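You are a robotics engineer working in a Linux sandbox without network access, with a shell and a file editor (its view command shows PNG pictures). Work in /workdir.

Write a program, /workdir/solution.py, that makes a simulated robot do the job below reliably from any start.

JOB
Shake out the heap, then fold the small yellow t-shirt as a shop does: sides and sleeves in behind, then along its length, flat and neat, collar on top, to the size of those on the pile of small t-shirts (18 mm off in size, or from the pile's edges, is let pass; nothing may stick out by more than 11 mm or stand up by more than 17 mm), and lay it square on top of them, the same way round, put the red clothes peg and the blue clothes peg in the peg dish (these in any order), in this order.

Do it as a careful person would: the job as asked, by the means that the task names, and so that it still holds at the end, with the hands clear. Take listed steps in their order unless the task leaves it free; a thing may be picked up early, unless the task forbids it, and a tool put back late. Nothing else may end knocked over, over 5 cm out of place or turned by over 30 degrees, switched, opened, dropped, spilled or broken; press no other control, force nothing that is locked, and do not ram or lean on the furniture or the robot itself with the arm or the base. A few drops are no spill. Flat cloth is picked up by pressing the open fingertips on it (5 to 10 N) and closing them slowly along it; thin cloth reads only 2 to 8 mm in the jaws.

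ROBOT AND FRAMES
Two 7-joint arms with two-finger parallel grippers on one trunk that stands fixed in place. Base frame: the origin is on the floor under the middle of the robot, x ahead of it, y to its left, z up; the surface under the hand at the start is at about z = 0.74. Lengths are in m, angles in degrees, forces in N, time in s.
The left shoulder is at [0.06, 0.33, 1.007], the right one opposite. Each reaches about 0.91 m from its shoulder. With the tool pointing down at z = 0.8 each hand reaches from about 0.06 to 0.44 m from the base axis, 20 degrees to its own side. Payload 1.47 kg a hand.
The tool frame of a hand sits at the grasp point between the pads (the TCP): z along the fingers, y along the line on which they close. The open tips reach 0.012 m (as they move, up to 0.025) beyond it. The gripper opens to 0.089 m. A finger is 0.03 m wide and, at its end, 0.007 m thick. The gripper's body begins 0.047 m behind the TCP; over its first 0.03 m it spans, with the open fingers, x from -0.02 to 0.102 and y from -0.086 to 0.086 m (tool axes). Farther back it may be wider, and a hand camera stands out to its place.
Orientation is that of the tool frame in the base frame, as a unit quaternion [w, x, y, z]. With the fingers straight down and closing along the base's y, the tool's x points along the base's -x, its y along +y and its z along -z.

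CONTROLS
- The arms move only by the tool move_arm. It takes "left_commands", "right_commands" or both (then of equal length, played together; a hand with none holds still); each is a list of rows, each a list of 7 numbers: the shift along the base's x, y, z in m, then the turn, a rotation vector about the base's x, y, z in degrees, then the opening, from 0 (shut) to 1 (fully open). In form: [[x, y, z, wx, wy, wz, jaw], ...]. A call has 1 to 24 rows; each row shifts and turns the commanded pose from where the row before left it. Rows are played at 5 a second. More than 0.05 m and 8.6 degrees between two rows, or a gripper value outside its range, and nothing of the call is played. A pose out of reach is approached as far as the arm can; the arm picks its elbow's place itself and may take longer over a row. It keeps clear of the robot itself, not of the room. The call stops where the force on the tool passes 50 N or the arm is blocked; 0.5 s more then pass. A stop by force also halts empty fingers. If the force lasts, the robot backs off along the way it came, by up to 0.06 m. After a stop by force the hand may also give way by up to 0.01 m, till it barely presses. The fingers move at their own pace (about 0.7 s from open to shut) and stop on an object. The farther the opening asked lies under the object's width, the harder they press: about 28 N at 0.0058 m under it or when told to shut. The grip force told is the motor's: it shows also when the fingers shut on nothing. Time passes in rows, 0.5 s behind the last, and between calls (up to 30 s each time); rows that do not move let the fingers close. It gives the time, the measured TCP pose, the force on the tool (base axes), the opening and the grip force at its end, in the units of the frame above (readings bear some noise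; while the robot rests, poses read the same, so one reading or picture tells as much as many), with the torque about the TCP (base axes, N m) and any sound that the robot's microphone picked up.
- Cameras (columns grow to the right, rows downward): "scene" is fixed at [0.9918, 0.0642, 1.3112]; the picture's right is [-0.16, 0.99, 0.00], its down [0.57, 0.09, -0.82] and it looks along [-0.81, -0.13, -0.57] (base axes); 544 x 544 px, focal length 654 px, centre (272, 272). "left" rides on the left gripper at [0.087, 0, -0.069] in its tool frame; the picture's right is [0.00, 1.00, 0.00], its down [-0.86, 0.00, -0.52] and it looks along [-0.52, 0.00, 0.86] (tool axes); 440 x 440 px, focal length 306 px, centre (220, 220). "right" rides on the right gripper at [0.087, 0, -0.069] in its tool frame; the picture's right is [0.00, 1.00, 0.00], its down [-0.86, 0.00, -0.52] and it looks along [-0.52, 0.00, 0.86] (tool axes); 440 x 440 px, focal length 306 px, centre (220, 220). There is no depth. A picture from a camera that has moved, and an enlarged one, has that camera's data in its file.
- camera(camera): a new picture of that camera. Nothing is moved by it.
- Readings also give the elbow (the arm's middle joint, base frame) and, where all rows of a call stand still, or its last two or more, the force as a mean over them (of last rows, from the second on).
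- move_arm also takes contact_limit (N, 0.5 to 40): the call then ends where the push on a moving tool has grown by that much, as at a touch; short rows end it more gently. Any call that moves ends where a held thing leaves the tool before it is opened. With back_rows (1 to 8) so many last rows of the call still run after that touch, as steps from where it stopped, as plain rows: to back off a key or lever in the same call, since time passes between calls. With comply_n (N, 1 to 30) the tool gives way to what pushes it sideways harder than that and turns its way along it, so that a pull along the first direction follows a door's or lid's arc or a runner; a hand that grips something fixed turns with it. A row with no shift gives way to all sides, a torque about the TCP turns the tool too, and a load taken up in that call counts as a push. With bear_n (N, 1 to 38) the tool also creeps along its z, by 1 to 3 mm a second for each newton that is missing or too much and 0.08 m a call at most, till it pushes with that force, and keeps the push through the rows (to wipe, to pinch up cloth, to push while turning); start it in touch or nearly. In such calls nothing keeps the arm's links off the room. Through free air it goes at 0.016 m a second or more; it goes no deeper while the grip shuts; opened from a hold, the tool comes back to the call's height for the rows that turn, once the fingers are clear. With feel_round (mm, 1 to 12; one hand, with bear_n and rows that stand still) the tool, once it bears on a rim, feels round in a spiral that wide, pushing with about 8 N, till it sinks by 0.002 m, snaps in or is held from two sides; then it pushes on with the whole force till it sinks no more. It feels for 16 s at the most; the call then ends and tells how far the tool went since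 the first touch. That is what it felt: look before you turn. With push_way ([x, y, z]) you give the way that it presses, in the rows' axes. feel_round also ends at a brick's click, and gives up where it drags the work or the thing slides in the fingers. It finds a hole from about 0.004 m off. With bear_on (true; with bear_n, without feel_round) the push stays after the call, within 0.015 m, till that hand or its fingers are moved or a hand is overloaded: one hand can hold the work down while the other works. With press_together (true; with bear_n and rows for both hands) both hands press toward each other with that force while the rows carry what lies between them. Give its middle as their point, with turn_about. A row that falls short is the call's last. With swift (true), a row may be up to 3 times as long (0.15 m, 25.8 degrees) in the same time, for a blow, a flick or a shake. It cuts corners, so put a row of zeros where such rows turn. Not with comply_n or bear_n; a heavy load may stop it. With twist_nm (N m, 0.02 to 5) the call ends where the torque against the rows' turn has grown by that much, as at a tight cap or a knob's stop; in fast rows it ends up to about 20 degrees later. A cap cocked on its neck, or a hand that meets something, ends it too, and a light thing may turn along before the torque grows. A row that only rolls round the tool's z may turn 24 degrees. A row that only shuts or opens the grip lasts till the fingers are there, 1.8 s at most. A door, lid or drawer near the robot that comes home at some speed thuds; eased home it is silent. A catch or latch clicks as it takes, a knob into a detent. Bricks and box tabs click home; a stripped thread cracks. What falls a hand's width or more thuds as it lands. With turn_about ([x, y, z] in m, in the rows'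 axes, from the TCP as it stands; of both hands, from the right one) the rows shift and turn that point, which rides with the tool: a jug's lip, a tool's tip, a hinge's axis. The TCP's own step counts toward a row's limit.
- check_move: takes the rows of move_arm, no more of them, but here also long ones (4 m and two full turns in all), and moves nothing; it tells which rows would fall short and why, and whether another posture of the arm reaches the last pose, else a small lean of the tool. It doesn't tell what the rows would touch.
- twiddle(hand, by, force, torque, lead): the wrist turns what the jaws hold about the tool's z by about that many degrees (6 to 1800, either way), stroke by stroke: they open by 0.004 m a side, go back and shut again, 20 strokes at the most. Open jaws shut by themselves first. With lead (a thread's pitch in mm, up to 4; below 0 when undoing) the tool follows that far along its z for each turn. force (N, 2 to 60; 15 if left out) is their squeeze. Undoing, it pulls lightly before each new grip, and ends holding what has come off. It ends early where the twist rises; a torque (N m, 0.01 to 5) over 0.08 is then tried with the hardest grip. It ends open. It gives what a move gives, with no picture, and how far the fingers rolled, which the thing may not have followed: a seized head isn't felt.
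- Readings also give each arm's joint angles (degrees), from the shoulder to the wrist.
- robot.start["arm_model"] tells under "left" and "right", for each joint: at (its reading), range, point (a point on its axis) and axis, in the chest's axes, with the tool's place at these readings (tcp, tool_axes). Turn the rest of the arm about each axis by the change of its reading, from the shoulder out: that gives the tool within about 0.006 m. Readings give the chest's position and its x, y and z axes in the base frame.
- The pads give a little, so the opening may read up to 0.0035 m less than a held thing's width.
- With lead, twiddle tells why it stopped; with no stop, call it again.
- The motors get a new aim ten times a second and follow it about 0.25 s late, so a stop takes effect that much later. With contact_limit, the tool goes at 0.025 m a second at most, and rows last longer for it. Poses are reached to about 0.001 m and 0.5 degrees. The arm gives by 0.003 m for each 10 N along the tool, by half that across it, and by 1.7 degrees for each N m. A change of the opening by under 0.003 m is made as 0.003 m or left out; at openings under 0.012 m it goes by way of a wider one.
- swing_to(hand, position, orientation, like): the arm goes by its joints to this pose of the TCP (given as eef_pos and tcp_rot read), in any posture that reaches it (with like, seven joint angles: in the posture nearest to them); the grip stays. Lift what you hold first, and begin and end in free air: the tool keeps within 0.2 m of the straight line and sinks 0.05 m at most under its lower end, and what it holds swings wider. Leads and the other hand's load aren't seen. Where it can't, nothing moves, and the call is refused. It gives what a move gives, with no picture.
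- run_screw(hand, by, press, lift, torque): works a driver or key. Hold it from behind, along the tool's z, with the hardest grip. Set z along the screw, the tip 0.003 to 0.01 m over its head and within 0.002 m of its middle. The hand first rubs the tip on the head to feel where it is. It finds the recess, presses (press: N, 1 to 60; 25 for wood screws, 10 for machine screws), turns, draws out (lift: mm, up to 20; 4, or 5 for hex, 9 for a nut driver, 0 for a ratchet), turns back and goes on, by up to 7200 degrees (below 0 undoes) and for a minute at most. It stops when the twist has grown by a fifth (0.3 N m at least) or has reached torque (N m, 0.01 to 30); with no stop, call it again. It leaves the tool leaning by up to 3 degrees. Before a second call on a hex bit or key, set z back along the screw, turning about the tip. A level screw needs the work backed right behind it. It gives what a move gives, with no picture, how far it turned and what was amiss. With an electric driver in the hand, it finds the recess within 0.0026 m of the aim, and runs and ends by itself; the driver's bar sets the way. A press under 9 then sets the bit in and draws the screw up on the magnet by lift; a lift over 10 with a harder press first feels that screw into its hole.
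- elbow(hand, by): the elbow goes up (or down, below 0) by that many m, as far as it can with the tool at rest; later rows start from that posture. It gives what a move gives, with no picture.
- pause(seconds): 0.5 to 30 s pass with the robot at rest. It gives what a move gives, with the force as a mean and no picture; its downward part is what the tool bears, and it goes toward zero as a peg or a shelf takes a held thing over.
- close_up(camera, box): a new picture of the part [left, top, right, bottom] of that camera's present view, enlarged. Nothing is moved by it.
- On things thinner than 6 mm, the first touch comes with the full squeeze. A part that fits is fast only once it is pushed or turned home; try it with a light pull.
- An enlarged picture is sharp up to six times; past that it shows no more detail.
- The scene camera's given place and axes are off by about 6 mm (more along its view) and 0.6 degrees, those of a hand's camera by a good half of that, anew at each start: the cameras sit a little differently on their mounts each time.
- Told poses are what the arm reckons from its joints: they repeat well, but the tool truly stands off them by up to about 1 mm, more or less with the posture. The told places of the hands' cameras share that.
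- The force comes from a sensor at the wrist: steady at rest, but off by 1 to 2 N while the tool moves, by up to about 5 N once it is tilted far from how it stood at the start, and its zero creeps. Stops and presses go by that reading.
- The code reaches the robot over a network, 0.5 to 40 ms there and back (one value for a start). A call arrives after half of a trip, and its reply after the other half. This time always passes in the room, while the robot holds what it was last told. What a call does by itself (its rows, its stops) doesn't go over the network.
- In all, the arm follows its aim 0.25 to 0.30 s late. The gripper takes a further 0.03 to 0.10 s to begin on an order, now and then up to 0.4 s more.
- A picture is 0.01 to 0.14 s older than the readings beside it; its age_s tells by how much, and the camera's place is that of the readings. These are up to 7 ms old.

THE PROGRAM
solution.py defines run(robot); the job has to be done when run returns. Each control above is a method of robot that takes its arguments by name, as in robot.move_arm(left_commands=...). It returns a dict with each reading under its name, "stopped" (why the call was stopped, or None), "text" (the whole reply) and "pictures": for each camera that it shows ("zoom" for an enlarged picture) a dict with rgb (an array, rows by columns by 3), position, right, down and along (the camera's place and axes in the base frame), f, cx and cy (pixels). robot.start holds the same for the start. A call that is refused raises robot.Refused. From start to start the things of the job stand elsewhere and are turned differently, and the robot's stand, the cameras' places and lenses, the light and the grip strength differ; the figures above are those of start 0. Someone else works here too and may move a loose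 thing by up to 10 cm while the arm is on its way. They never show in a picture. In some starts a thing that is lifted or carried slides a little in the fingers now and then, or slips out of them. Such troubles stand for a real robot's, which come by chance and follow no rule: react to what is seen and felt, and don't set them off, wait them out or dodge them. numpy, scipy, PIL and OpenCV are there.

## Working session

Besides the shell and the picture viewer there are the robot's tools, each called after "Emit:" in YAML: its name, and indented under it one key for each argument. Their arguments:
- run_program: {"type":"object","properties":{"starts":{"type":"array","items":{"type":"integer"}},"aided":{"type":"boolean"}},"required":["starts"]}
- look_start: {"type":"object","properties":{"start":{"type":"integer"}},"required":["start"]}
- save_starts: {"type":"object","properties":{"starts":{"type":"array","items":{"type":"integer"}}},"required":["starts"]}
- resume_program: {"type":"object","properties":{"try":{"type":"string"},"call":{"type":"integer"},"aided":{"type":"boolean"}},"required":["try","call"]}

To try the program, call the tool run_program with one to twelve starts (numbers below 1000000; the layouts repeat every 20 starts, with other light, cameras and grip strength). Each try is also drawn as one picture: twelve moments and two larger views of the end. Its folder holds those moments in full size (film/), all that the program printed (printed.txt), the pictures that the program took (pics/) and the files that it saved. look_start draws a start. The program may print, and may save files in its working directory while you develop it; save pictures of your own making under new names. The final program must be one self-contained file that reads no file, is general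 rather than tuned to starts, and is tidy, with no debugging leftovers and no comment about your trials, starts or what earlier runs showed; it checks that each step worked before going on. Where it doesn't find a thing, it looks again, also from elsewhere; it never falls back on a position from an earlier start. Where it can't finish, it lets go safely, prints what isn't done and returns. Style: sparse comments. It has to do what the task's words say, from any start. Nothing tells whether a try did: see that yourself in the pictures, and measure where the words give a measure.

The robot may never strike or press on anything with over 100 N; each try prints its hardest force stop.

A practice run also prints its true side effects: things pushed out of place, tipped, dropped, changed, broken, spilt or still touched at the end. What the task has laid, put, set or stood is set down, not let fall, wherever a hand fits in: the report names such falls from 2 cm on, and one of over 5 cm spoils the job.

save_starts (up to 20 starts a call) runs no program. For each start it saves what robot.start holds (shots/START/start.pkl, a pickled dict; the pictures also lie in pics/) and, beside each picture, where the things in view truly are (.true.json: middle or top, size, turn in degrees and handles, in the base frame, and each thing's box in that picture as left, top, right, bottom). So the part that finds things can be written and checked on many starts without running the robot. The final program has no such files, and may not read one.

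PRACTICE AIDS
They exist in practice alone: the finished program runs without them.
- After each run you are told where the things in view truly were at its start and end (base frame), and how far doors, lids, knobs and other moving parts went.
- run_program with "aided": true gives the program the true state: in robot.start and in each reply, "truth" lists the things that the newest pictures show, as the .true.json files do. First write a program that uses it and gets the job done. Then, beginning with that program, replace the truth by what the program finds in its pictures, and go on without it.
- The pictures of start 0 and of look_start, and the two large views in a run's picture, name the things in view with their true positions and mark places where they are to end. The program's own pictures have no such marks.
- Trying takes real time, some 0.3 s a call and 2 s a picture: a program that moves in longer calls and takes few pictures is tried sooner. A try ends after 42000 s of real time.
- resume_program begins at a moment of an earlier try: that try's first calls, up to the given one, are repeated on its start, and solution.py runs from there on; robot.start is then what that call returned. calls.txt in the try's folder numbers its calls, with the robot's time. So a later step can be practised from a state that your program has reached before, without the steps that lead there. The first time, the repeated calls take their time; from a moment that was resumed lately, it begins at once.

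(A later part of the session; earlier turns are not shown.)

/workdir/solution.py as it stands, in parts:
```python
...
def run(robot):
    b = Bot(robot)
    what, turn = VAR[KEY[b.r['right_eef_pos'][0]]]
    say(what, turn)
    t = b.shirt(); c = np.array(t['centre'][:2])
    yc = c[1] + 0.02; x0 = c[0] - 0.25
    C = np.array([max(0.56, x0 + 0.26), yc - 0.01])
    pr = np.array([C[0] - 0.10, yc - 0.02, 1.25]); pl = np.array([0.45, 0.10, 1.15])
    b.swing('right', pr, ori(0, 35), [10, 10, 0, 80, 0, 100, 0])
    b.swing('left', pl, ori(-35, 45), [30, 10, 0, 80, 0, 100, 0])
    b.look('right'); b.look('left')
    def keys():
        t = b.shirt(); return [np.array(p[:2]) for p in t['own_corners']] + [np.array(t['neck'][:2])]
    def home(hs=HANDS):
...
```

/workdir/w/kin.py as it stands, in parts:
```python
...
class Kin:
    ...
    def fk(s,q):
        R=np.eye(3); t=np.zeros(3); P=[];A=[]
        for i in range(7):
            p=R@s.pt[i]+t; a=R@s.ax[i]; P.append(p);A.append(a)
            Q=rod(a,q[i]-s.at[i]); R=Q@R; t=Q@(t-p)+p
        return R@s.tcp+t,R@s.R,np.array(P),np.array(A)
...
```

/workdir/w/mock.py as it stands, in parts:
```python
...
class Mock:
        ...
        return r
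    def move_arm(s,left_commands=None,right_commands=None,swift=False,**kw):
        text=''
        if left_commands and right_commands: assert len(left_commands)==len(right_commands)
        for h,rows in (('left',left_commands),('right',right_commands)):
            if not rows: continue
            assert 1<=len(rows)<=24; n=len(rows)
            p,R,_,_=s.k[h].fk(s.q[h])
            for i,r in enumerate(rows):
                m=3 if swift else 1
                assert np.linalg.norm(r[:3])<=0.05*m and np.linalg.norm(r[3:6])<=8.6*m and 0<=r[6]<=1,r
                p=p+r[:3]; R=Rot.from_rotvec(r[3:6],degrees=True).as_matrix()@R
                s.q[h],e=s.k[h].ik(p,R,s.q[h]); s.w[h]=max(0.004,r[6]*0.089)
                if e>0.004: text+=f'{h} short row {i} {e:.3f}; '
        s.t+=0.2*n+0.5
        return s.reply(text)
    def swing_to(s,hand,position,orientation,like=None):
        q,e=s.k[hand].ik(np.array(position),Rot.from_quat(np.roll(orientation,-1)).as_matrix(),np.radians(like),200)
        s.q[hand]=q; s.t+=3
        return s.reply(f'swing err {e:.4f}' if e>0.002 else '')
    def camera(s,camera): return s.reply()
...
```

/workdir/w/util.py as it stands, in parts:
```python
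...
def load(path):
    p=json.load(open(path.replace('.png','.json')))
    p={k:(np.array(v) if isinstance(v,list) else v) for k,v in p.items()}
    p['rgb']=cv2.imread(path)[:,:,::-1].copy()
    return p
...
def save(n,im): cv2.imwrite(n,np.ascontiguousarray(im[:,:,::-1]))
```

View /workdir/w/a.png

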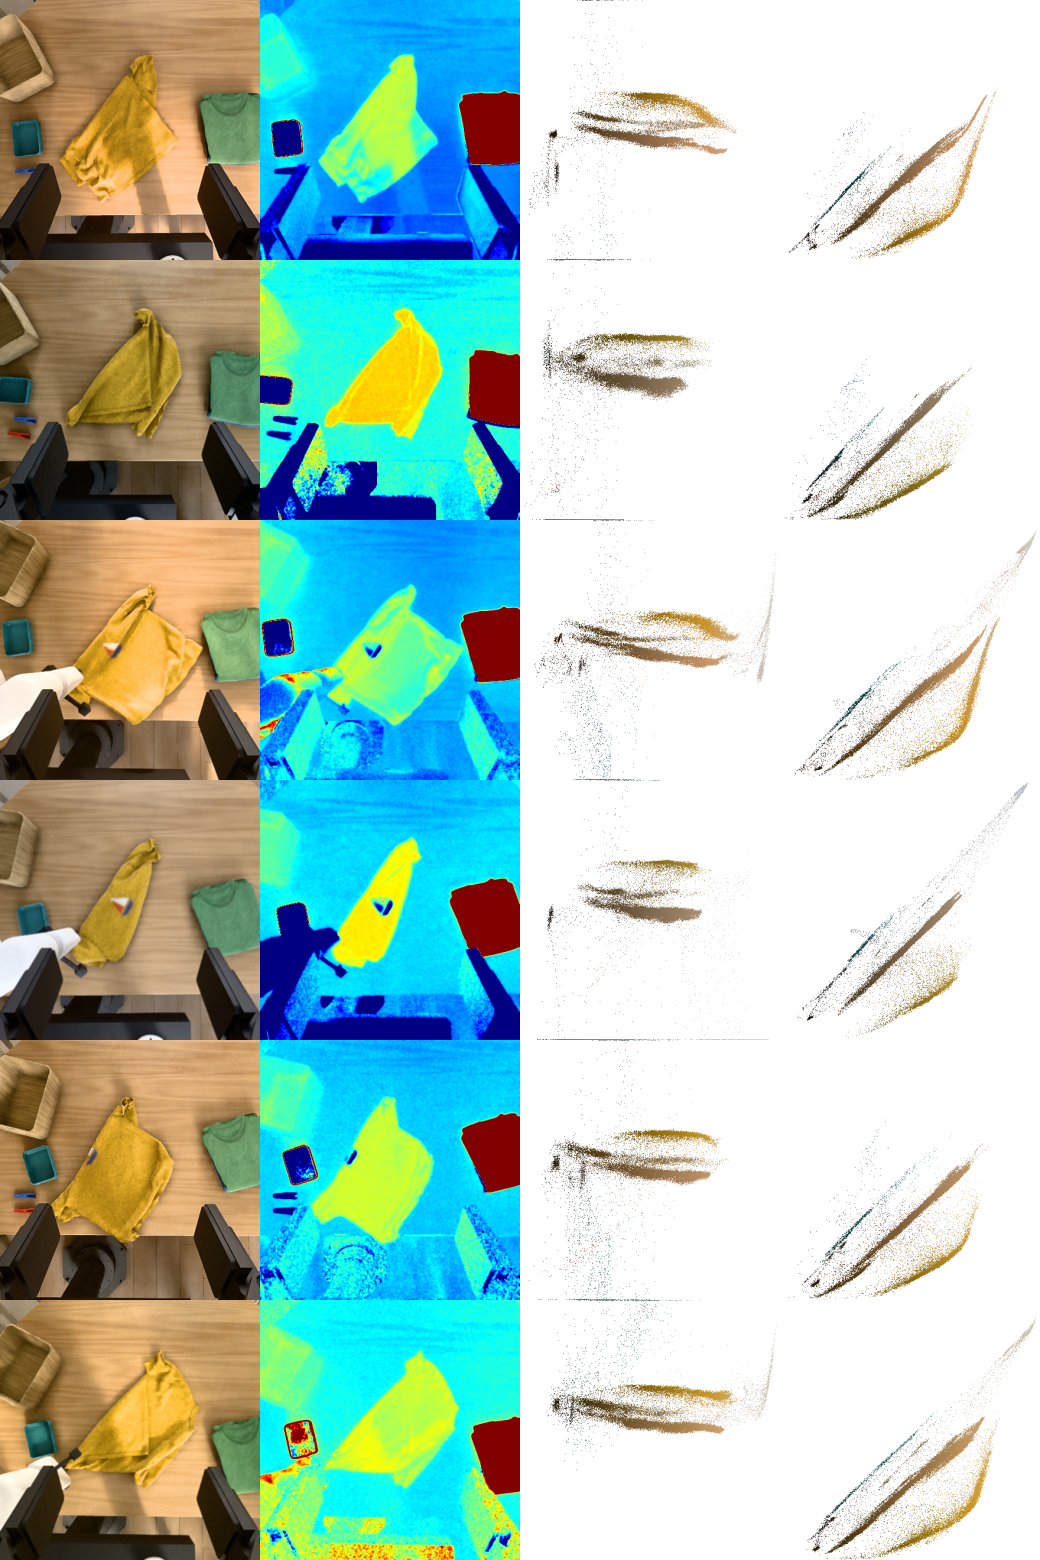

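```bash
cd /workdir; cat > w/vis.py <<'E'
RES = 0.002
GX, GY, GN = 1.15, 0.45, (520, 720)


def cell(xy):
    xy = np.asarray(xy, float)
    return np.stack([GY - xy[..., 1], GX - xy[..., 0]], -1) / RES


def place(uv):
    uv = np.asarray(uv, float)
    return np.stack([GX - uv[..., 1] * RES, GY - uv[..., 0] * RES], -1)


def disc(r):
    n = 2 * int(round(r / RES)) + 1
    return cv2.getStructuringElement(cv2.MORPH_ELLIPSE, (n, n))


def opened(mask, r):
    return cv2.morphologyEx(mask.astype('u1'), cv2.MORPH_OPEN, disc(r))


def closed(mask, r):
    return cv2.morphologyEx(mask.astype('u1'), cv2.MORPH_CLOSE, disc(r))


def blobs(mask, least=0.):
    """The filled outlines of a mask, largest first."""
    found = cv2.findContours(mask.astype('u1'), cv2.RETR_EXTERNAL, cv2.CHAIN_APPROX_NONE)[0]
    found = sorted((c for c in found if cv2.contourArea(c) * RES ** 2 > least), key=cv2.contourArea, reverse=True)
    return [Blob(c) for c in found[:8]]


class Blob:
    def __init__(self, contour):
        self.mask = cv2.drawContours(np.zeros(GN, 'u1'), [contour], -1, 1, -1)
        self.edge = place(contour[:, 0])
        self.points = place(np.argwhere(self.mask)[:, ::-1])
        self.centre = self.points.mean(0)
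        self.area = len(self.points) * RES ** 2

    def nearest(self, xy):
        return self.edge[np.argmin(norm(self.edge - xy, axis=1))]


class View:
    """A picture laid out on a level plane, with its colours sorted."""

    def __init__(self, pic, z=TABLE + 0.005):
        self.pic = pic
        xy = place(np.dstack(np.meshgrid(np.arange(GN[1]), np.arange(GN[0]))))
        ray = np.dstack([xy, np.full(GN, z)]) - pic['position']
        depth = np.maximum(ray @ pic['along'], 1e-3)
        u = pic['cx'] + pic['f'] * (ray @ pic['right']) / depth - 0.5
        v = pic['cy'] + pic['f'] * (ray @ pic['down']) / depth - 0.5
        rows, cols = pic['rgb'].shape[:2]
        self.seen = (u > 0) & (u < cols - 1) & (v > 0) & (v < rows - 1)
        rgb = cv2.GaussianBlur(np.asarray(pic['rgb'], 'f4'), (0, 0), 0.7)
        self.rgb = cv2.remap(rgb, u.astype('f4'), v.astype('f4'), cv2.INTER_LINEAR) * self.seen[..., None]
        r, g, b = np.moveaxis(self.rgb + 1, 2, 0)
        woody = (r > g) & (g > b) & (b > 0.55 * g) & (g > 60) & (r > 1.15 * b)
        wood = np.median(self.rgb[woody], axis=0) if woody.sum() > 500 else np.array([175., 135., 95.])
        hue = (g - b) / np.maximum(r - b, 8) - (wood[1] - wood[2]) / (wood[0] - wood[2])
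        depth = wood[2] / wood[1] - b / g
        warm = (r > g * 0.97) & (r > 1.25 * b) & (g > 18)
        dim = np.clip(1 - g / wood[1], 0, 1)
        score = hue + 0.45 * depth - 0.22 * dim
        self.yellow = warm & (score > 0.08) & (hue > 0.055)
        self.sure = warm & (score > 0.2) & (hue > 0.08) & (depth > 0.22)
        self.wood = warm & ~self.yellow & (np.abs(hue) < 0.1) & (g > 0.4 * wood[1])
        self.hue, self.depth, self.score = hue, depth, score

    def shirt(self):
        near = cv2.dilate(opened(self.sure, 0.004), disc(0.03)) > 0
        bright = self.rgb[..., 0] > 215
        mask = opened(closed(self.yellow & (near | bright), 0.002), 0.004)
        found = blobs(mask, 0.004)
        return max(found, key=lambda b: self.sure[b.mask > 0].sum(), default=None)
E
cat > w/segt.py <<'E'
import sys; sys.path.insert(0,'/workdir/w')
from util import *
from numpy.linalg import norm
import time
TABLE=0.74
exec(open('/workdir/w/vis.py').read())
fs=[]
for s in (0,1,2,4,5,7,8,10,12,14,17,19):
    l=sorted(glob.glob(f'runs/006_start{s}/pics/*_right.png')); fs+=[l[1],l[3]]
out=[]
for f in fs:
    t=time.time(); v=View(load(f)); b=v.shirt(); t=time.time()-t
    im=np.clip(v.rgb,0,255).astype('u1').copy()
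    im[v.yellow&(b.mask==0)]=(255,0,0)
    cv2.polylines(im,[cell(b.edge).round().astype('i4')],True,(0,0,255),1)
    c=cell(b.centre).astype(int); im=cv2.getRectSubPix(im,(320,320),(float(c[0])-20,float(c[1])))
    out.append(cv2.resize(im,(260,260),interpolation=cv2.INTER_AREA))
print(t)
save('w/a.png',np.vstack([np.hstack(out[i:i+6]) for i in range(0,24,6)]))
E
python3 w/segt.py
```

```text
0.05725669860839844
```

View /workdir/w/a.png

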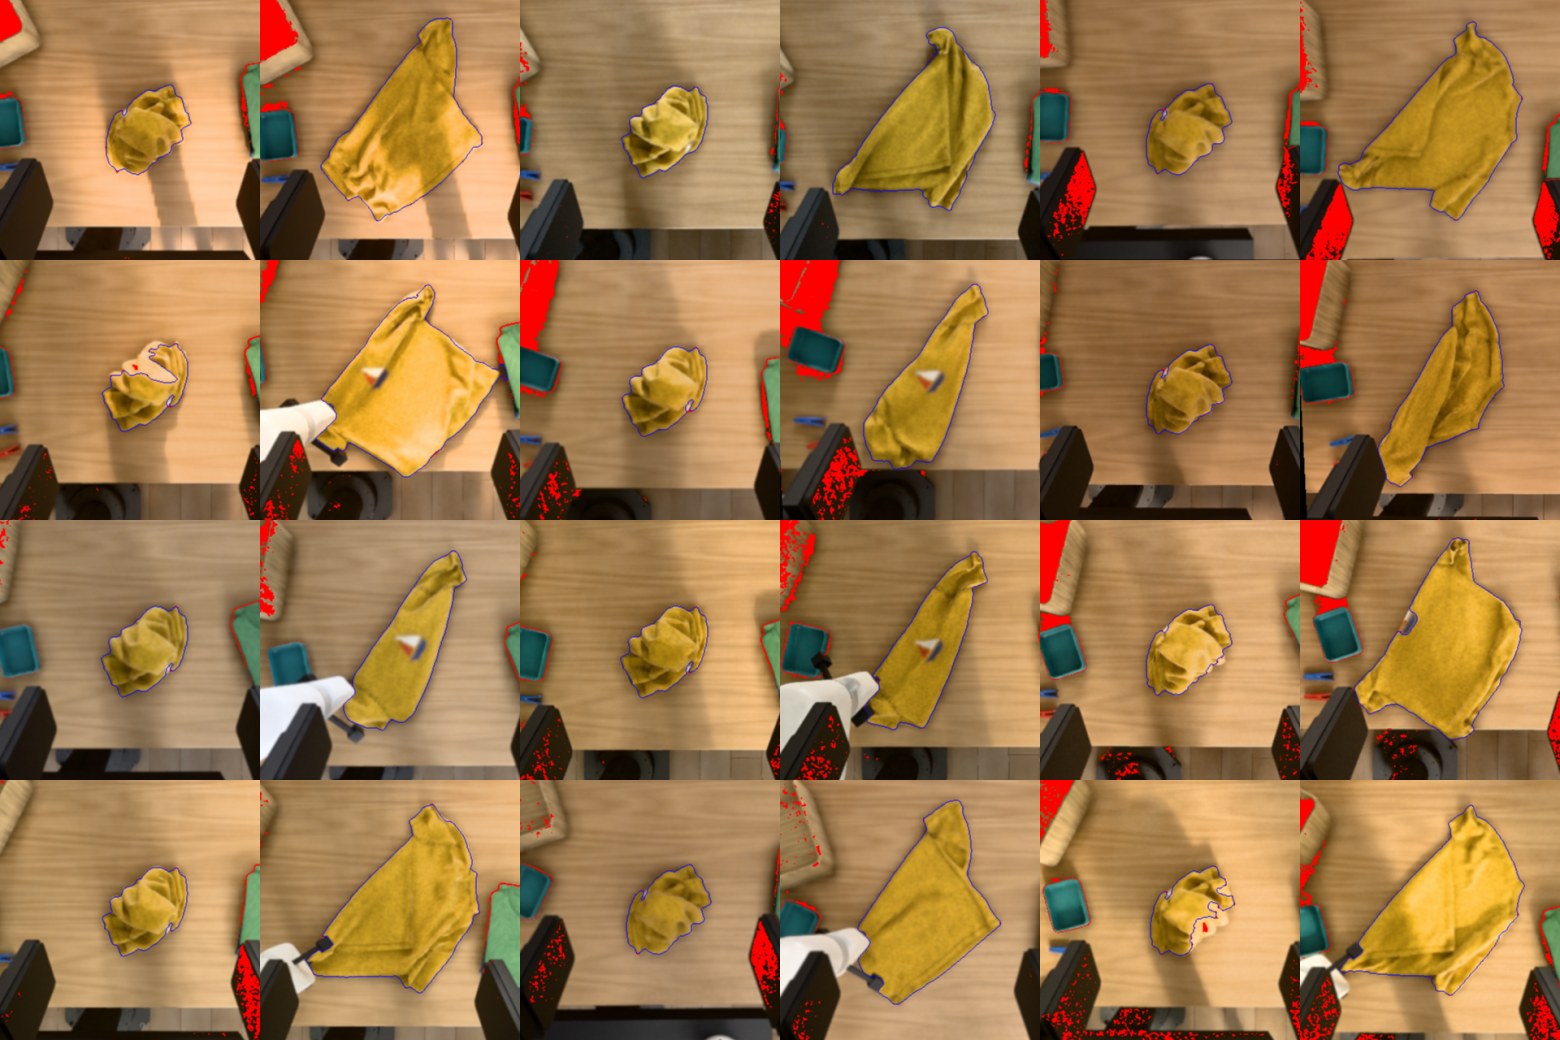

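```bash
cd /workdir; cat > w/head.py <<'E'
import cv2
import numpy as np
from numpy.linalg import norm
from scipy.spatial.transform import Rotation as Rot

TABLE = 0.74
HANDS = ('left', 'right')
SHOULDER = {'left': np.array([0.06, 0.33, 1.007]), 'right': np.array([0.06, -0.33, 1.007])}
POSTURE = {'left': [30, 10, 0, 80, 0, 100, 0], 'right': [10, 10, 0, 80, 0, 100, 0]}
FULL = 0.089
NIB = 0.024
UP = np.array([0., 0., 1.])


def unit(v):
    return np.asarray(v, float) / (norm(v) + 1e-12)


def way(degrees):
    return np.array([np.cos(np.radians(degrees)), np.sin(np.radians(degrees))])


def angle(v):
    return np.degrees(np.arctan2(v[1], v[0]))


def wrap(a, period=360):
    return (a + period / 2) % period - period / 2


def leftof(v):
    return np.array([-v[1], v[0]])


def at(xy, height):
    return np.array([xy[0], xy[1], TABLE + height])


def tilt(toward, lean):
    e = way(toward)
    return Rot.from_rotvec(np.radians(lean) * np.array([e[1], -e[0], 0]))


def facing(heading, lean=0.):
    """Fingers down, camera toward heading, fingertips leaning that way."""
    return tilt(heading, lean) * Rot.from_euler('z', heading, degrees=True) * Rot.from_euler('x', 180, degrees=True)


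def azimuth(hand, p):
    return angle(np.asarray(p)[:2] - SHOULDER[hand][:2])


def stretch(hand, nib, rot):
    """Distance from shoulder to wrist that a fingertip pose asks for."""
    z = rot.apply(UP)
    flange = np.asarray(nib) - (0.247 + NIB) * z - SHOULDER[hand]
    return norm(flange - 0.076 * unit(flange - (flange @ z) * z))


def reaching(hand, nib, rot, limit=0.618):
    """The orientation rot, leant away from the shoulder as far as the reach needs."""
    tries = [tilt(azimuth(hand, nib), lean) * rot for lean in range(0, 88, 3)]
    return next((r for r in tries if stretch(hand, nib, r) < limit), min(tries, key=lambda r: stretch(hand, nib, r)))


E
cat > w/arms.py <<'E'


class Arms:
    """Moves the hands; places are those of the shut fingertips."""

    def __init__(self, robot):
        self.robot = robot
        self.now = robot.start
        self.jaw = {h: 1. for h in HANDS}
        self.heading = {}

    def rot(self, hand):
        return Rot.from_quat(np.roll(self.now[hand + '_tcp_rot'], -1))

    def nib(self, hand):
        return np.array(self.now[hand + '_eef_pos']) + NIB * self.rot(hand).apply(UP)

    def force(self, hand):
        return np.array(self.now[hand + '_force'])

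    def play(self, rows, **options):
        for i in range(0, len(next(iter(rows.values()))), 24):
            part = {h + '_commands': np.array(r[i:i + 24], float).tolist() for h, r in rows.items()}
            self.now = self.robot.move_arm(**part, **options)
            log(self.now, list(rows))
            for h in rows:
                self.jaw[h] = part[h + '_commands'][-1][6]
            if self.now['stopped']:
                return False
        return True

    def move(self, paths, step=0.048, **options):
        """paths: for each hand a list of (nib, orientation, opening); None keeps the last."""
        last = {h: (self.nib(h), self.rot(h), self.jaw[h]) for h in paths}
        rows = {h: [] for h in paths}
        turn = 8.4 * min(2.5, max(1, step / 0.048))
        for stops in zip(*paths.values()):
            legs, n = {}, 1
            for h, stop in zip(paths, stops):
                p0, r0, j0 = last[h]
                p1, r1, j1 = last[h] = [old if new is None else new for new, old in zip([*stop, None, None], last[h])]
                spin = (r1 * r0.inv()).as_rotvec(degrees=True)
                shift = p1 - p0 - NIB * (r1.apply(UP) - r0.apply(UP))
                n = max(n, int(np.ceil(max(norm(shift) / step, norm(spin) / turn) - 1e-6)))
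                legs[h] = shift, spin, j0, j1
            for h, (shift, spin, j0, j1) in legs.items():
                rows[h] += [[*shift / n, *spin / n, j0 + (j1 - j0) * (k + 1) / n] for k in range(n)]
        return self.play(rows, swift=step > 0.049, **options)

    def swing(self, hand, nib, rot):
        self.now = self.robot.swing_to(hand=hand, position=(nib - NIB * rot.apply(UP)).tolist(),
                                       orientation=np.roll(rot.as_quat(), 1).tolist(), like=POSTURE[hand])
        log(self.now, [hand])

    def carry(self, paths, step=0.048):
        """Takes held cloth through places, with the heading of the pinch."""
        return self.move({h: [(p, reaching(h, p, facing(self.heading[h]))) for p in path]
                          for h, path in paths.items()}, step)

    def stance(self, hand, xy, heading):
        """The pinch orientation nearest to a heading that reaches a place."""
        own = azimuth(hand, xy)
        for share in np.linspace(0, 1, 11):
            h = heading + (own - heading) * share
            for lean in range(0, int(16 + 32 * share) + 1, 2):
                if stretch(hand, at(xy, 0.03), facing(h, lean)) < 0.625:
                    return h, lean
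        return own, 48

    def pinch(self, targets, width=0.04, base=0., lift=0.03):
        """targets: for each hand a place and a heading; the fingers close across the heading."""
        poses = {}
        short = NIB + 0.030 - np.sqrt(0.055 ** 2 - (width / 2 - 0.0089) ** 2)
        for h, (xy, heading) in targets.items():
            self.heading[h], lean = self.stance(h, xy, heading)
            rot = facing(self.heading[h], lean)
            poses[h] = at(xy, base + 0.002 + 0.012 * np.sin(np.radians(lean))) + short * rot.apply(UP), rot
        self.move({h: [(p + 0.07 * UP, r, width / FULL)] for h, (p, r) in poses.items()}, 0.1)
        self.move({h: [(p + 0.025 * UP, r), (p + 0.005 * UP, r), (p, r)] for h, (p, r) in poses.items()})
        rows = {}
        for h in targets:
            trim = np.clip((self.force(h)[2] - 5) * 0.0003, -0.0015, 0.006)
            rock = WIG * way(self.heading[h])
            rows[h] = [[*rock * (-1) ** k, trim * (k == 0), 0, 0, 0, width / FULL * max(0, 1 - (k + 1) / 4)]
                       for k in range(8)] + [[0, 0, lift / 3, 0, 0, 0, 0], [0, 0, lift * 2 / 3, 0, 0, 0, 0]]
        self.play(rows)
        return all(self.now[h + '_width'] > 0.0008 for h in targets)

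    def release(self, hands, away=None):
        rows = {}
        for h in hands:
            e = np.zeros(2) if away is None else away
            rows[h] = [[*0.001 * e, 0.0015, 0, 0, 0, 0.3], [*0.002 * e, 0.002, 0, 0, 0, 0.3],
                       [*0.008 * e, 0.003, 0, 0, 0, 0.3], [*0.02 * e, 0.02, 0, 0, 0, 0.3], [0, 0, 0.045, 0, 0, 0, 0.3]]
        self.play(rows)

    def shake(self, hands, size, times=2):
        self.play({h: [[0, 0, -size, 0, 0, 0, 0], [0] * 7, [0, 0, size, 0, 0, 0, 0], [0] * 7] * times for h in hands},
                  swift=True)


E
cat > w/dbg.py <<'E'
import sys, time
np.set_printoptions(precision=3, suppress=True, linewidth=200)
LOG = open('log.txt', 'w'); T0 = time.time(); CALL = [0]
def say(*a): print(*a, file=LOG, flush=True)
def log(r, hs):
    CALL[0] += 1
    f = sys._getframe(1); names = []
    while f and f.f_code.co_name != 'run': names.append(f.f_code.co_name); f = f.f_back
    tag = '.'.join(n for n in names[::-1] if n not in ('play', 'move'))
    say(f"#{CALL[0]} [{r['time_s']:.1f}s/{time.time()-T0:.0f}] {tag or 'run'}", *[f"{h[0]}:{np.array(r[h+'_eef_pos'])} F{np.array(r[h+'_force'])} w{r[h+'_width']} J{np.round(r[h+'_joint angles']).astype(int)}" for h in hs], r['stopped'] or '')
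    for l in r['text'].split('\n'):
        k = l.split(':')[0]
        if l and not (k.startswith(('left_', 'right_', 'chest', 'time_s', 'truth')) or 'allow a turn' in k): say('     >', l[:260])
TRUTH = {}
def loglook(r, cam):
    CALL[0] += 1
    say(f'#{CALL[0]} look', cam)
    for t in r.get('truth') or []:
        if 'centre' in t: TRUTH[t['name']] = t
        if 'yellow' in t['name']: say('   truth', {k: v for k, v in t.items() if k not in ('name', 'box')})
E
cat > w/e5.py <<'E'
WIG = 0.0012
DRY = False
KEY = {.3613: 0, .3702: 1, .4832: 2, .4062: 3, .471: 4, .3926: 5, .3853: 6, .3955: 7, .3558: 8, .431: 9, .3523: 10, .5583: 11, .3906: 12, .3575: 13, .4376: 14, .3928: 15, .371: 16, .4097: 17, .4432: 19}
# second tip, hold heading, second hem lay, cuff share, release lean, hands in length fold
VAR = {0: ('S', 90, 0, 0, 0, 2), 1: ('S', 0, 0, 1, 25, 1), 2: ('S', 90, 1, 1, 25, 2), 5: ('S', 90, 0, 1, 25, 1), 9: ('S', 0, 0, 0, 0, 2), 14: ('S', 0, 1, 0, 25, 1),
       4: ('H', 90, 0, 1, 0, 1), 7: ('H', 0, 0, 0, 25, 2), 10: ('H', 90, 1, 0, 25, 2), 12: ('H', 0, 1, 1, 0, 1), 16: ('H', 0, 0, 1, 25, 2), 19: ('H', 90, 0, 0, 25, 1)}

class Job:
    def __init__(s, robot):
        s.robot = robot; s.a = Arms(robot)
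        loglook(robot.start, 'start'); CALL[0] = 0
        c = np.array(TRUTH['small yellow t-shirt']['centre'][:2]); s.c = c
        s.x0 = c[0] - 0.25; s.xh = max(0.36, s.x0 + 0.035); s.yc = c[1] + 0.015; s.ymax = c[1] + 0.255
        s.park = {'left': (np.array([0.45, 0.12, 1.13]), facing(-35, 45)), 'right': (np.array([s.xh + 0.05, s.yc - 0.03, 1.24]), facing(0, 33))}
    def look(s, cam='right'):
        r = s.robot.camera(camera=cam); loglook(r, cam)
        if cam == 'right': s.view = View(r['pictures'][cam]); s.blob = s.view.shirt()
    def home(s, hs=HANDS):
        s.a.move({h: [(*s.park[h], 1.)] for h in hs}, 0.11); s.look()
    def keys(s, ideal):
        t = TRUTH['small yellow t-shirt']
        if DRY: return [np.array(p, float) for p in ideal]
        return [np.array(p[:2]) for p in t['own_corners']] + [np.array(t['neck'][:2])]
    def flat(s, o, a=0):
        u = way(a); v = leftof(u); o = np.array(o)
        return [o - 0.15 * v, o + 0.15 * v, o + 0.28 * u + 0.225 * v, o + 0.28 * u - 0.225 * v, o + 0.42 * u]
    def edge(s, p, inset=0.013):
        if DRY: return p
        e = s.blob.nearest(p); inner = s.blob.points[norm(s.blob.points - e, axis=1) < 0.04].mean(0)
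        return e + inset * unit(inner - e)
    def near(s, h, heading, xy):
        own = azimuth(h, xy); return own + wrap(heading - own, 180)
    def line(s, q, out):
        a = s.a
        a.pinch({'right': (q, s.near('right', out, q))}, 0.045)
        top = np.array([s.xh + 0.18, s.yc - 0.06, 1.36])
        a.carry({'right': [at(q, 0.2)]}, 0.1)
        a.heading['right'] = 0
        a.carry({'right': [top]}, 0.1)
        a.shake(['right'], 0.09)
        end = np.array([s.xh + 0.02, s.yc + 0.18]); d = way(-42)
        a.carry({'right': [at(end + 0.53 * d, 0.56)]}, 0.07)
        a.carry({'right': [at(end + 0.52 * d, 0.51), at(end + 0.03 * d, 0.05), at(end, 0.012)]}, 0.06)
        a.release(['right']); s.home(['right'])
        return end, d
    def spread(s, pts, heads, span, hang, mid, d, drag, travel, high):
        a = s.a
        ok = a.pinch({h: (p, s.near(h, hd, p)) for h, p, hd in zip(HANDS, pts, heads)})
        turn = angle(d) - angle(pts[1] - pts[0])
        for h in HANDS: a.heading[h] = np.clip(a.heading[h] + wrap(turn), -130, 110)
        def pair(m, z): return {'left': at(m - d * span / 2, z), 'right': at(m + d * span / 2, z)}
        def both(stops, step=0.048): return a.carry({h: [pair(m, z)[h] for m, z in stops] for h in HANDS}, step)
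        begin = mid - drag * travel
        hold = mid - drag * travel * (0.7 if drag[0] < 0 else 1)
        both([(hold, hang + high)], 0.08)
        for i in range(5):
            f = (a.force('left') - a.force('right'))[:2] @ d / 2
            if f > 0.9 or DRY: break
            span += 0.016
            both([(hold, hang + high)])
        span -= max(0, f - 1) * 0.004
        say('span', span, f)
        a.shake(HANDS, 0.06)
        s.look('scene')
        both([(begin, hang + 0.02)])
        both([(begin + 0.01 * drag, hang), (mid - 0.04 * drag, 0.04), (mid, 0.012)], 0.055)
        a.release(HANDS); s.home()
    def hemlay(s, ideal, hd):
        H1, H2, S1, S2, N = s.keys(ideal)
        l, r = sorted([H1, H2], key=lambda p: -p[1]); l, r = s.edge(l, 0.017), s.edge(r, 0.017); e = angle(r - l)
        heads = (e + 3, e + 3) if hd else (e + 90, e + 90)
        s.spread((l, r), heads, 0.25, 0.41, np.array([s.xh, s.yc]), way(-90), way(180), 0.42, 0.07)
    def side(s, sign, ideal, share, lean):
        a = s.a
        H1, H2, S1, S2, N = s.keys(ideal)
        if sign > 0:
            s.o = (H1 + H2) / 2; s.u = unit(N - s.o)
        o, u = s.o, s.u; v = sign * leftof(u)
        H, S = (H2, S1) if ((H2 - H1) @ v > 0) else (H1, S2)
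        H = s.edge(H, 0) - 0.010 * v + 0.014 * u
        if share and not DRY:
            c = s.blob.edge[norm(s.blob.edge - S, axis=1) < 0.07]
            S = c[np.argmax(c @ (v + 0.25 * u))] - 0.014 * v - 0.008 * u
        else: S = s.edge(S, 0.012)
        pts = {'left': S, 'right': H} if sign > 0 else {'left': H, 'right': S}
        a.pinch({h: (p, angle(u)) for h, p in pts.items()}, lift=0.015)
        shift = 0.03
        if sign > 0:
            while norm(o - (0.143 - shift) * v - SHOULDER['left'][:2]) > 0.72 and o[1] + 0.107 + shift < s.ymax - 0.04: shift += 0.005
        else: shift = 0.
        say('side', sign, o, u, H, S, shift)
        s.o = o = o + shift * v
        paths = {}
        for h, p in pts.items():
            along, out = (p - o) @ u, (p - o) @ v + shift - 0.02
            line = 0.09 + 0.0225 * along / 0.40; flap = out - line
            def P(lat, z, l=0):
                q = at(o + along * u + lat * v, z)
                return q, reaching(h, q, tilt(angle(v), l) * facing(a.heading[h]))
            paths[h] = [P(out - 0.004, 0.03), P(line + 0.55 * flap, 0.012 + 0.6 * flap), P(line - 0.2 * flap, 0.012 + 0.7 * flap, lean / 2), P(line - 0.8 * flap, 0.016 + 0.3 * flap, lean), P(line - flap + 0.003, 0.016, lean)]
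        a.move(paths, 0.035)
        a.release(HANDS, -v); s.home()
    def length(s, n):
        a = s.a; o, u = s.o, s.u; v = leftof(u)
        if DRY: lo, hi, mid = 0, 0.43, 0
        else:
            A, B = (s.blob.points - o) @ u, (s.blob.points - o) @ v
            mid = (np.percentile(B, 2) + np.percentile(B, 98)) / 2
            lo, hi = np.percentile(A[abs(B - mid) < 0.06], 0.7), np.percentile(A, 99.7)
        say('length', lo, hi, mid)
        o = o + mid * v + lo * u; flap = hi - lo - 0.244 - 0.032
        pts = {'left': 0.068, 'right': -0.068} if n == 2 else {'right': 0.}
        a.pinch({h: (o + 0.012 * u + l * v, angle(u) - 90) for h, l in pts.items()}, lift=0.015) if n == 1 else a.pinch({h: (o + 0.012 * u + l * v, angle(u) + (90 if h == 'left' else -90)) for h, l in pts.items()}, lift=0.015)
        back = 0.02
        while n == 2 and norm(o + (2 * flap + 0.03 - back) * u + 0.068 * v - SHOULDER['left'][:2]) > 0.78: back += 0.01
        f = o + (flap + 0.032 - back) * u
        a.carry({h: [at(f + x * u + l * v, z) for x, z in [(-flap + 0.006, 0.035), (-0.55 * flap, 0.012 + 0.65 * flap), (0.2 * flap, 0.012 + 0.8 * flap), (0.8 * flap, 0.02 + 0.3 * flap), (flap - 0.008, 0.024)]] for h, l in pts.items()}, 0.04)
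        a.release(list(pts), u); s.home()
        s.f = f
    def transfer(s):
        a = s.a; u = s.u; v = leftof(u); f = s.f
        if not DRY:
            A, B = (s.blob.points - f) @ u, (s.blob.points - f) @ v
            mid = (np.percentile(B, 2) + np.percentile(B, 98)) / 2
            f = f + mid * v + np.percentile(A[abs(B - mid) < 0.04], 0.7) * u
        t = TRUTH.get('small green t-shirt') or next((t for k, t in TRUTH.items() if 'green' in k), dict(centre=[s.c[0], s.c[1] - 0.35], yaw=-90))
        pc = np.array(t['centre'][:2]); pu = way(wrap(t['yaw'] + 90, 180))
        say('pile', t, f)
        a.pinch({'right': (f + 0.014 * u, angle(u) + 90)}, 0.05)
        a.carry({'right': [at(f + 0.04 * u, 0.12), at(f + 0.2 * u, 0.33)]})
        s.look('scene'); s.look('left')
        far = pc + 0.11 * pu; near = pc - 0.115 * pu
        a.heading['right'] = angle(pu)
        a.carry({'right': [at((f + 0.2 * u + far) / 2, 0.33)]})
        a.heading['right'] = angle(pu) - 90
        a.carry({'right': [at(far, 0.31)]})
        s.look('scene'); s.look('left')
        a.carry({'right': [at(far, 0.27), at(near + 0.03 * pu, 0.08), at(near, 0.055)]}, 0.04)
        a.release(['right'], -pu)
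        s.park['right'] = (at(pc - 0.07 * pu, 0.38), facing(0, 33))
        s.home(['right']); s.look('scene')

def run(robot):
    global TABLE, WIG
    j = Job(robot); a = j.a
    second, hd, again, share, lean, n = VAR[KEY[robot.start['right_eef_pos'][0]]]
    say(second, hd, again, share, lean, n)
    for h in HANDS[::-1]: a.swing(h, *j.park[h])
    j.look()
    if DRY:
        for WIG in (0.0006, 0.0012, 0.002, 0.0012)[:4 * (second == 'S' and hd == 90 and not again)]:
            a.pinch({'right': (j.c + [-0.15, 0.15], 0)})
        j.home(); TABLE += 0.15
    H1, H2, S1, S2, N = j.keys([j.c] * 2 + [j.c + [0.018, -0.1]] * 2 + [j.c + [0.1, -0.06]])
    q = S1 + 0.015 * unit(N - S1)
    end, d = j.line(q, angle(q - j.c))
    H1, H2, S1, S2, N = j.keys([end + 0.48 * d, end, end, end + 0.46 * d, end])
    l, r = j.edge(S1, 0.015), j.edge(H1 if second == 'H' else S2, 0.015); e = angle(r - l)
    d = way(-72); mid = np.array([j.xh + 0.31, j.yc])
    j.spread((l, r), (e, e), 0.41, 0.31, mid, d, leftof(d), 0.32, 0.07)
    if second == 'S':
        j.hemlay(j.flat(mid - 0.28 * leftof(d), 18), hd)
    else:
        H1, H2, S1, S2, N = j.keys([mid, mid, mid - 0.22 * d, mid + [-0.3, -0.11], mid + [-0.26, 0.14]])
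        pts = []
        for S in (S1, S2):
            m = N + 0.5 * (S - N); o = leftof(unit(S - N)); o = o * np.sign(o @ (N - (S1 + S2) / 2))
            pts.append(j.edge(m + 0.04 * o, 0.014))
        e = angle(pts[1] - pts[0]); d = way(-78)
        j.spread(pts, (e + 3, e + 3) if hd else (e + 90, e + 90), 0.21, 0.39, np.array([j.xh + 0.375, j.yc + 0.04]), d, leftof(d), 0.41, 0.07)
    o = [j.xh, j.yc]
    if again: j.hemlay(j.flat(o, 12 * (second == 'H')), hd)
    j.side(1, j.flat(o), share, lean)
    j.side(-1, j.flat(j.o), share, lean)
    j.length(n)
    j.transfer()
E
cat > w/mk.sh <<'E'
cd /workdir/w; cat head.py dbg.py vis.py arms.py "$@" > ../solution.py
E
sed -i 's/^DRY = False/DRY = True/' w/e5.py; sh w/mk.sh e5.py
cat > /tmp/p.py <<'E'
import re
s=open('/workdir/w/mock.py').read()
if 'def gap' not in s:
    s=s.replace("    def move_arm(","""    def gap(s):
        L={}
        for h in s.k:
            p,R,Pt,_=s.k[h].fk(s.q[h]); z=R[:,2]
            ch=[p-0.05*z,p-0.247*z,Pt[5],Pt[3]]
            L[h]=np.vstack([np.linspace(a,b,8) for a,b in zip(ch,ch[1:])]+[p+R@[0.087,0,-0.069]])
        return np.linalg.norm(L['left'][:,None]-L['right'][None],axis=2).min()
    def move_arm(""")
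    s=s.replace("        s.t+=0.2*n+0.5\n","        s.t+=0.2*n+0.5\n        if s.gap()<0.17: text+=f'gap {s.gap():.3f}'\n")
    open('/workdir/w/mock.py','w').write(s)
E
python3 /tmp/p.py; sed -i 's/^    start=/    start=/' w/mock.py; for s in 5 16; do python3 w/mock.py $s; grep -B1 '>' /tmp/log.txt | cut -c1-230; tail -1 /tmp/log.txt; grep '^#' /tmp/log.txt | tail -3 | cut -c1-100; done
```

```text
#46 [67.8s/0] hemlay.spread.both.carry l:[ 0.781 -0.131  1.3  ] F[0. 0. 0.] w0.004 J[ 33  55   0  30   0   7 -54] r:[ 0.826 -0.421  1.329] F[0. 0. 0.] w0.004 J[-4 26 -5 60  4 25 78] 
     > left short row 0 0.008; left short row 1 0.032; left short row 2 0.060; 
#47 [70.7s/1] hemlay.spread.both.carry l:[ 0.428 -0.174  0.926] F[0. 0. 0.] w0.004 J[ 55  32  -2  79   1  69 -34] r:[ 0.428 -0.424  0.926] F[0. 0. 0.] w0.004 J[ -6 -14  -8 139  -2  55  75] 
     > left short row 0 0.045; left short row 1 0.012; gap 0.163
#48 [72.2s/1] hemlay.spread.release l:[ 0.428 -0.174  0.997] F[0. 0. 0.] w0.0267 J[ 55  31  -2  69   1  80 -34] r:[ 0.428 -0.424  0.997] F[0. 0. 0.] w0.0267 J[ -6 -19  -7 131  -2  68  75] 
     > gap 0.163
--
#51 [75.0s/1] side.pinch l:[ 0.699 -0.073  0.989] F[0. 0. 0.] w0.04 J[ 36  47  -1  51 -11  62  32] r:[ 0.442 -0.159  0.986] F[0. 0. 0.] w0.04 J[ 22 -10   2 125   0  65  24] 
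     > gap 0.162
#52 [76.1s/1] side.pinch l:[ 0.699 -0.073  0.919] F[0. 0. 0.] w0.04 J[ 36  48  -2  61 -11  52  34] r:[ 0.442 -0.159  0.916] F[0. 0. 0.] w0.04 J[ 22  -6   2 133   0  54  24] 
     > gap 0.162
#53 [78.6s/1] side.pinch l:[ 0.699 -0.073  0.932] F[0. 0. 0.] w0.004 J[ 36  48  -2  60 -11  54  34] r:[ 0.442 -0.159  0.929] F[0. 0. 0.] w0.004 J[ 22  -7   2 131   0  56  24] 
     > gap 0.162
--
#54 [81.5s/1] side l:[ 0.692 -0.191  0.923] F[0. 0. 0.] w0.004 J[ 51  55 -15  60 -24  31  67] r:[ 0.442 -0.15   0.928] F[0. 0. 0.] w0.004 J[ 22 -10  -7 138  31  49  -4] 
     > gap 0.072
#55 [83.0s/1] side.release l:[ 0.691 -0.222  0.995] F[0. 0. 0.] w0.0267 J[ 50  62 -12  35 -19  48  60] r:[ 0.442 -0.181  0.999] F[0. 0. 0.] w0.0267 J[ 19 -17  -9 132  25  62  -1] 
     > gap 0.072
--
#58 [86.0s/1] side.pinch l:[ 0.432 -0.339  0.989] F[0. 0. 0.] w0.04 J[ 64  51   3  45 -21  65  47] r:[ 0.708 -0.429  0.986] F[0. 0. 0.] w0.04 J[  0  41 -16  56  11  84 -13] 
     > gap 0.056
#59 [87.1s/1] side.pinch l:[ 0.433 -0.34   0.919] F[0. 0. 0.] w0.04 J[ 64  52   2  56 -23  55  51] r:[ 0.708 -0.429  0.916] F[0. 0. 0.] w0.04 J[  1  42 -16  67  11  73 -14] 
     > gap 0.072
#60 [89.6s/1] side.pinch l:[ 0.432 -0.34   0.932] F[0. 0. 0.] w0.004 J[ 64  51   2  55 -23  56  51] r:[ 0.708 -0.429  0.929] F[0. 0. 0.] w0.004 J[  1  41 -16  66  11  75 -14] 
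     > gap 0.066
--
#61 [92.3s/1] side l:[ 0.442 -0.258  0.928] F[0. 0. 0.] w0.004 J[37 35 21 84  4 42 26] r:[ 0.706 -0.204  0.928] F[0. 0. 0.] w0.004 J[ 32  44 -22  65 -10  74  20] 
     > gap 0.031
#62 [93.8s/1] side.release l:[ 0.442 -0.227  0.999] F[0. 0. 0.] w0.0267 J[34 27 23 86  6 49 25] r:[ 0.705 -0.173  0.999] F[0. 0. 0.] w0.0267 J[ 32  49 -21  45  -9  90  19] 
     > gap 0.030
--
#69 [104.8s/1] length.release r:[ 0.761 -0.206  1.006] F[0. 0. 0.] w0.0267 J[11 59 -6 23  5 91 99] 
     > right short row 4 0.010; 
#70 [106.3s/1] length.home l:[0.436 0.13  1.147] F[0. 0. 0.] w0.089 J[ 21 -41   4 142  17  35 -20] r:[ 0.496 -0.332  1.087] F[0. 0. 0.] w0.089 J[ -2  64  -1  -3   5 162   3] 
     > right short row 0 0.175; right short row 1 0.337; right short row 2 0.405; right short row 3 0.436; right short row 4 0.437; 
--
#72 [108.0s/1] transfer.pinch r:[ 0.526 -0.226  0.82 ] F[0. 0. 0.] w0.05 J[ 12  92  -1  -3   2 145 -76] 
     > right short row 0 0.026; right short row 1 0.068; right short row 2 0.124; right short row 3 0.191; right short row 4 0.265; right short row 5 0.338; 
#73 [110.3s/1] transfer.pinch r:[ 0.477 -0.237  0.741] F[0. 0. 0.] w0.05 J[ 12 103  -1  -3   2 147 -76] 
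     > right short row 0 0.051; right short row 1 0.104; right short row 2 0.160; right short row 3 0.218; right short row 4 0.275; right short row 5 0.333; right short row 6 0.389; right short row 7 0.408; right short row 8 0.413
#74 [112.8s/1] transfer.pinch r:[ 0.474 -0.238  0.764] F[0. 0. 0.] w0.004 J[ 12 101  -1  -3   2 150 -76] 
     > right short row 8 0.004; right short row 9 0.013; 
#75 [116.3s/1] transfer.carry r:[ 0.795 -0.207  1.118] F[0. 0. 0.] w0.004 J[  9  66  -1  -3   2  88 -80] 
     > right short row 0 0.033; right short row 1 0.060; right short row 2 0.084; right short row 3 0.104; right short row 4 0.124; right short row 5 0.143; right short row 6 0.162; right short row 7 0.184; right short row 8 0.208
--
#78 [119.0s/1] transfer.carry r:[ 0.772 -0.437  1.093] F[0. 0. 0.] w0.004 J[-9 67 -1 -3  1 96 -8] 
     > right short row 0 0.039; right short row 1 0.080; right short row 2 0.121; right short row 3 0.162; right short row 4 0.198; right short row 5 0.226; right short row 6 0.244; right short row 7 0.248; right short row 8 0.240
#79 [121.7s/2] transfer.carry r:[ 0.742 -0.662  1.035] F[0. 0. 0.] w0.004 J[-26  73  -1  -3   1  86  64] 
     > right short row 0 0.033; right short row 1 0.068; right short row 2 0.105; right short row 3 0.144; right short row 4 0.183; right short row 5 0.222; right short row 6 0.257; right short row 7 0.284; right short row 8 0.295
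--
#82 [124.6s/2] transfer.carry r:[ 0.452 -0.611  0.803] F[0. 0. 0.] w0.004 J[-36  93   0  -3   1 142  55] 
     > right short row 0 0.039; right short row 1 0.076; right short row 2 0.109; right short row 3 0.137; right short row 4 0.199; right short row 5 0.232; right short row 6 0.244; right short row 7 0.247; right short row 8 0.247
#83 [126.1s/2] transfer.release r:[ 0.411 -0.604  0.846] F[0. 0. 0.] w0.0267 J[-37  92  -1  -3  -1 154  52] 
     > right short row 1 0.008; right short row 2 0.030; right short row 3 0.079; right short row 4 0.065; 
#84 [128.0s/2] transfer.home r:[ 0.569 -0.665  1.268] F[0. 0. 0.] w0.089 J[-42  49  13  -3  10 111 -30] 
     > right short row 0 0.042; right short row 1 0.076; right short row 2 0.101; right short row 3 0.116; right short row 4 0.117; right short row 5 0.094; right short row 6 0.032; 
   truth {'centre': [0.643, -0.314, 0.776], 'corners': [[0.751, -0.383, 0.75], [0.624, -0.201, 0.749], [0.529, -0.253, 0.742], [0.667, -0.409, 0.747]], 'top_z': 0.872, 'own_corners': [[0.726, -0.323, 0.742], [0.634, -0.34, 0.742], [0.625, -0.213, 0.741], [0.7, -0.388, 0.741]], 'lies_open': 0.17, 'neck': [0.547, -0.251, 0.742]}
#84 [128.0s/2] transfer.home r:[ 0.569 -0.665  1.268] F[0. 0. 0.] w0.089 J[-42  49  13  -3  10 111 -
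#85 look right
#86 look scene
#39 [55.8s/0] side.pinch l:[ 0.694 -0.055  0.988] F[0. 0. 0.] w0.04 J[ 16  55  45  45 -48  76  45] r:[ 0.436 -0.141  0.986] F[0. 0. 0.] w0.04 J[ 23 -10   4 125   1  65  26] 
     > gap 0.168
#40 [56.9s/0] side.pinch l:[ 0.695 -0.056  0.919] F[0. 0. 0.] w0.04 J[ 12  56  44  57 -50  67  49] r:[ 0.436 -0.141  0.916] F[0. 0. 0.] w0.04 J[ 23  -6   4 132   0  54  26] 
     > gap 0.168
#41 [59.4s/0] side.pinch l:[ 0.695 -0.056  0.932] F[0. 0. 0.] w0.004 J[ 13  55  44  55 -49  69  49] r:[ 0.436 -0.141  0.929] F[0. 0. 0.] w0.004 J[ 23  -7   4 131   1  56  26] 
     > gap 0.168
--
#42 [62.3s/0] side l:[ 0.687 -0.175  0.925] F[0. 0. 0.] w0.004 J[ 27  58  34  56 -67  52  79] r:[ 0.436 -0.132  0.928] F[0. 0. 0.] w0.004 J[ 23 -10  -4 139  32  48  -2] 
     > gap 0.086
#43 [63.8s/0] side.release l:[ 0.686 -0.205  0.996] F[0. 0. 0.] w0.0267 J[ 41  69  34  21 -61  66  63] r:[ 0.436 -0.163  0.999] F[0. 0. 0.] w0.0267 J[ 20 -17  -7 133  26  61   1] 
     > gap 0.085
--
#46 [66.8s/1] side.pinch l:[ 0.427 -0.323  0.989] F[0. 0. 0.] w0.04 J[-95 -56 134  48  22  68  38] r:[ 0.702 -0.411  0.986] F[0. 0. 0.] w0.04 J[  1  38 -14  61   9  82 -11] 
     > gap 0.056
#47 [67.9s/1] side.pinch l:[ 0.427 -0.323  0.919] F[0. 0. 0.] w0.04 J[-92 -57 135  58  23  58  38] r:[ 0.702 -0.411  0.916] F[0. 0. 0.] w0.04 J[  2  39 -14  71   9  71 -12] 
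     > gap 0.073
#48 [70.4s/1] side.pinch l:[ 0.427 -0.323  0.932] F[0. 0. 0.] w0.004 J[-92 -57 134  57  23  59  38] r:[ 0.702 -0.411  0.929] F[0. 0. 0.] w0.004 J[  2  39 -14  70   9  73 -12] 
     > gap 0.067
--
#49 [73.1s/1] side l:[ 0.436 -0.24   0.928] F[0. 0. 0.] w0.004 J[-102  -34  148   88   45   49    9] r:[ 0.7   -0.186  0.928] F[0. 0. 0.] w0.004 J[ 32  44 -18  65 -12  75  23] 
     > gap 0.038
#50 [74.6s/1] side.release l:[ 0.436 -0.209  0.999] F[0. 0. 0.] w0.0267 J[-100  -26  144   89   39   56   12] r:[ 0.7   -0.155  0.999] F[0. 0. 0.] w0.0267 J[ 32  49 -18  44 -11  91  21] 
     > gap 0.034
--
#53 [78.0s/1] length.pinch l:[ 0.434 -0.118  0.986] F[0. 0. 0.] w0.04 J[-121  -22  169   85    4   73  137] r:[ 0.434 -0.254  0.986] F[0. 0. 0.] w0.04 J[ 21 -18  -8 132  -3  66 104] 
     > gap 0.136
#54 [79.1s/1] length.pinch l:[ 0.434 -0.118  0.916] F[0. 0. 0.] w0.04 J[-121  -25  169   93    5   63  137] r:[ 0.434 -0.254  0.916] F[0. 0. 0.] w0.04 J[ 21 -13  -9 140  -3  54 104] 
     > gap 0.136
#55 [81.6s/1] length.pinch l:[ 0.434 -0.118  0.929] F[0. 0. 0.] w0.004 J[-121  -24  169   92    5   64  137] r:[ 0.434 -0.254  0.929] F[0. 0. 0.] w0.004 J[ 21 -15  -9 138  -3  56 104] 
     > gap 0.136
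#56 [84.7s/1] length.carry l:[ 0.677 -0.113  0.936] F[0. 0. 0.] w0.004 J[-137  -48  168   60   11   52  121] r:[ 0.684 -0.254  0.938] F[0. 0. 0.] w0.004 J[ 15  33 -12  76   7  71  93] 
     > gap 0.153
#57 [86.2s/1] length.release l:[ 0.704 -0.11   1.006] F[0. 0. 0.] w0.0267 J[-144  -62  171   23    9   74  123] r:[ 0.715 -0.254  1.009] F[0. 0. 0.] w0.0267 J[ 12  44 -11  48   8  89  94] 
     > left short row 4 0.007; gap 0.157
#58 [88.1s/1] length.home l:[0.429 0.156 0.804] F[0. 0. 0.] w0.089 J[-175 -112  175   -3   66  159   40] r:[ 0.459 -0.311  1.26 ] F[0. 0. 0.] w0.089 J[ 25 -35 -12 111 -15  70  14] 
     > left short row 0 0.242; left short row 1 0.463; left short row 2 0.540; left short row 3 0.591; left short row 4 0.632; left short row 5 0.675; left short row 6 0.808; 
   truth {'centre': [0.637, -0.296, 0.776], 'corners': [[0.751, -0.358, 0.742], [0.613, -0.201, 0.747], [0.529, -0.227, 0.75], [0.656, -0.409, 0.749]], 'top_z': 0.872, 'own_corners': [[0.554, -0.287, 0.742], [0.645, -0.27, 0.742], [0.655, -0.398, 0.741], [0.58, -0.223, 0.741]], 'lies_open': 0.17, 'neck': [0.733, -0.36, 0.742]}
#72 [106.2s/1] transfer.home r:[ 0.554 -0.646  1.29 ] F[0. 0. 0.] w0.089 J[  1  18 -61  59  42  89 -
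#73 look right
#74 look scene
```

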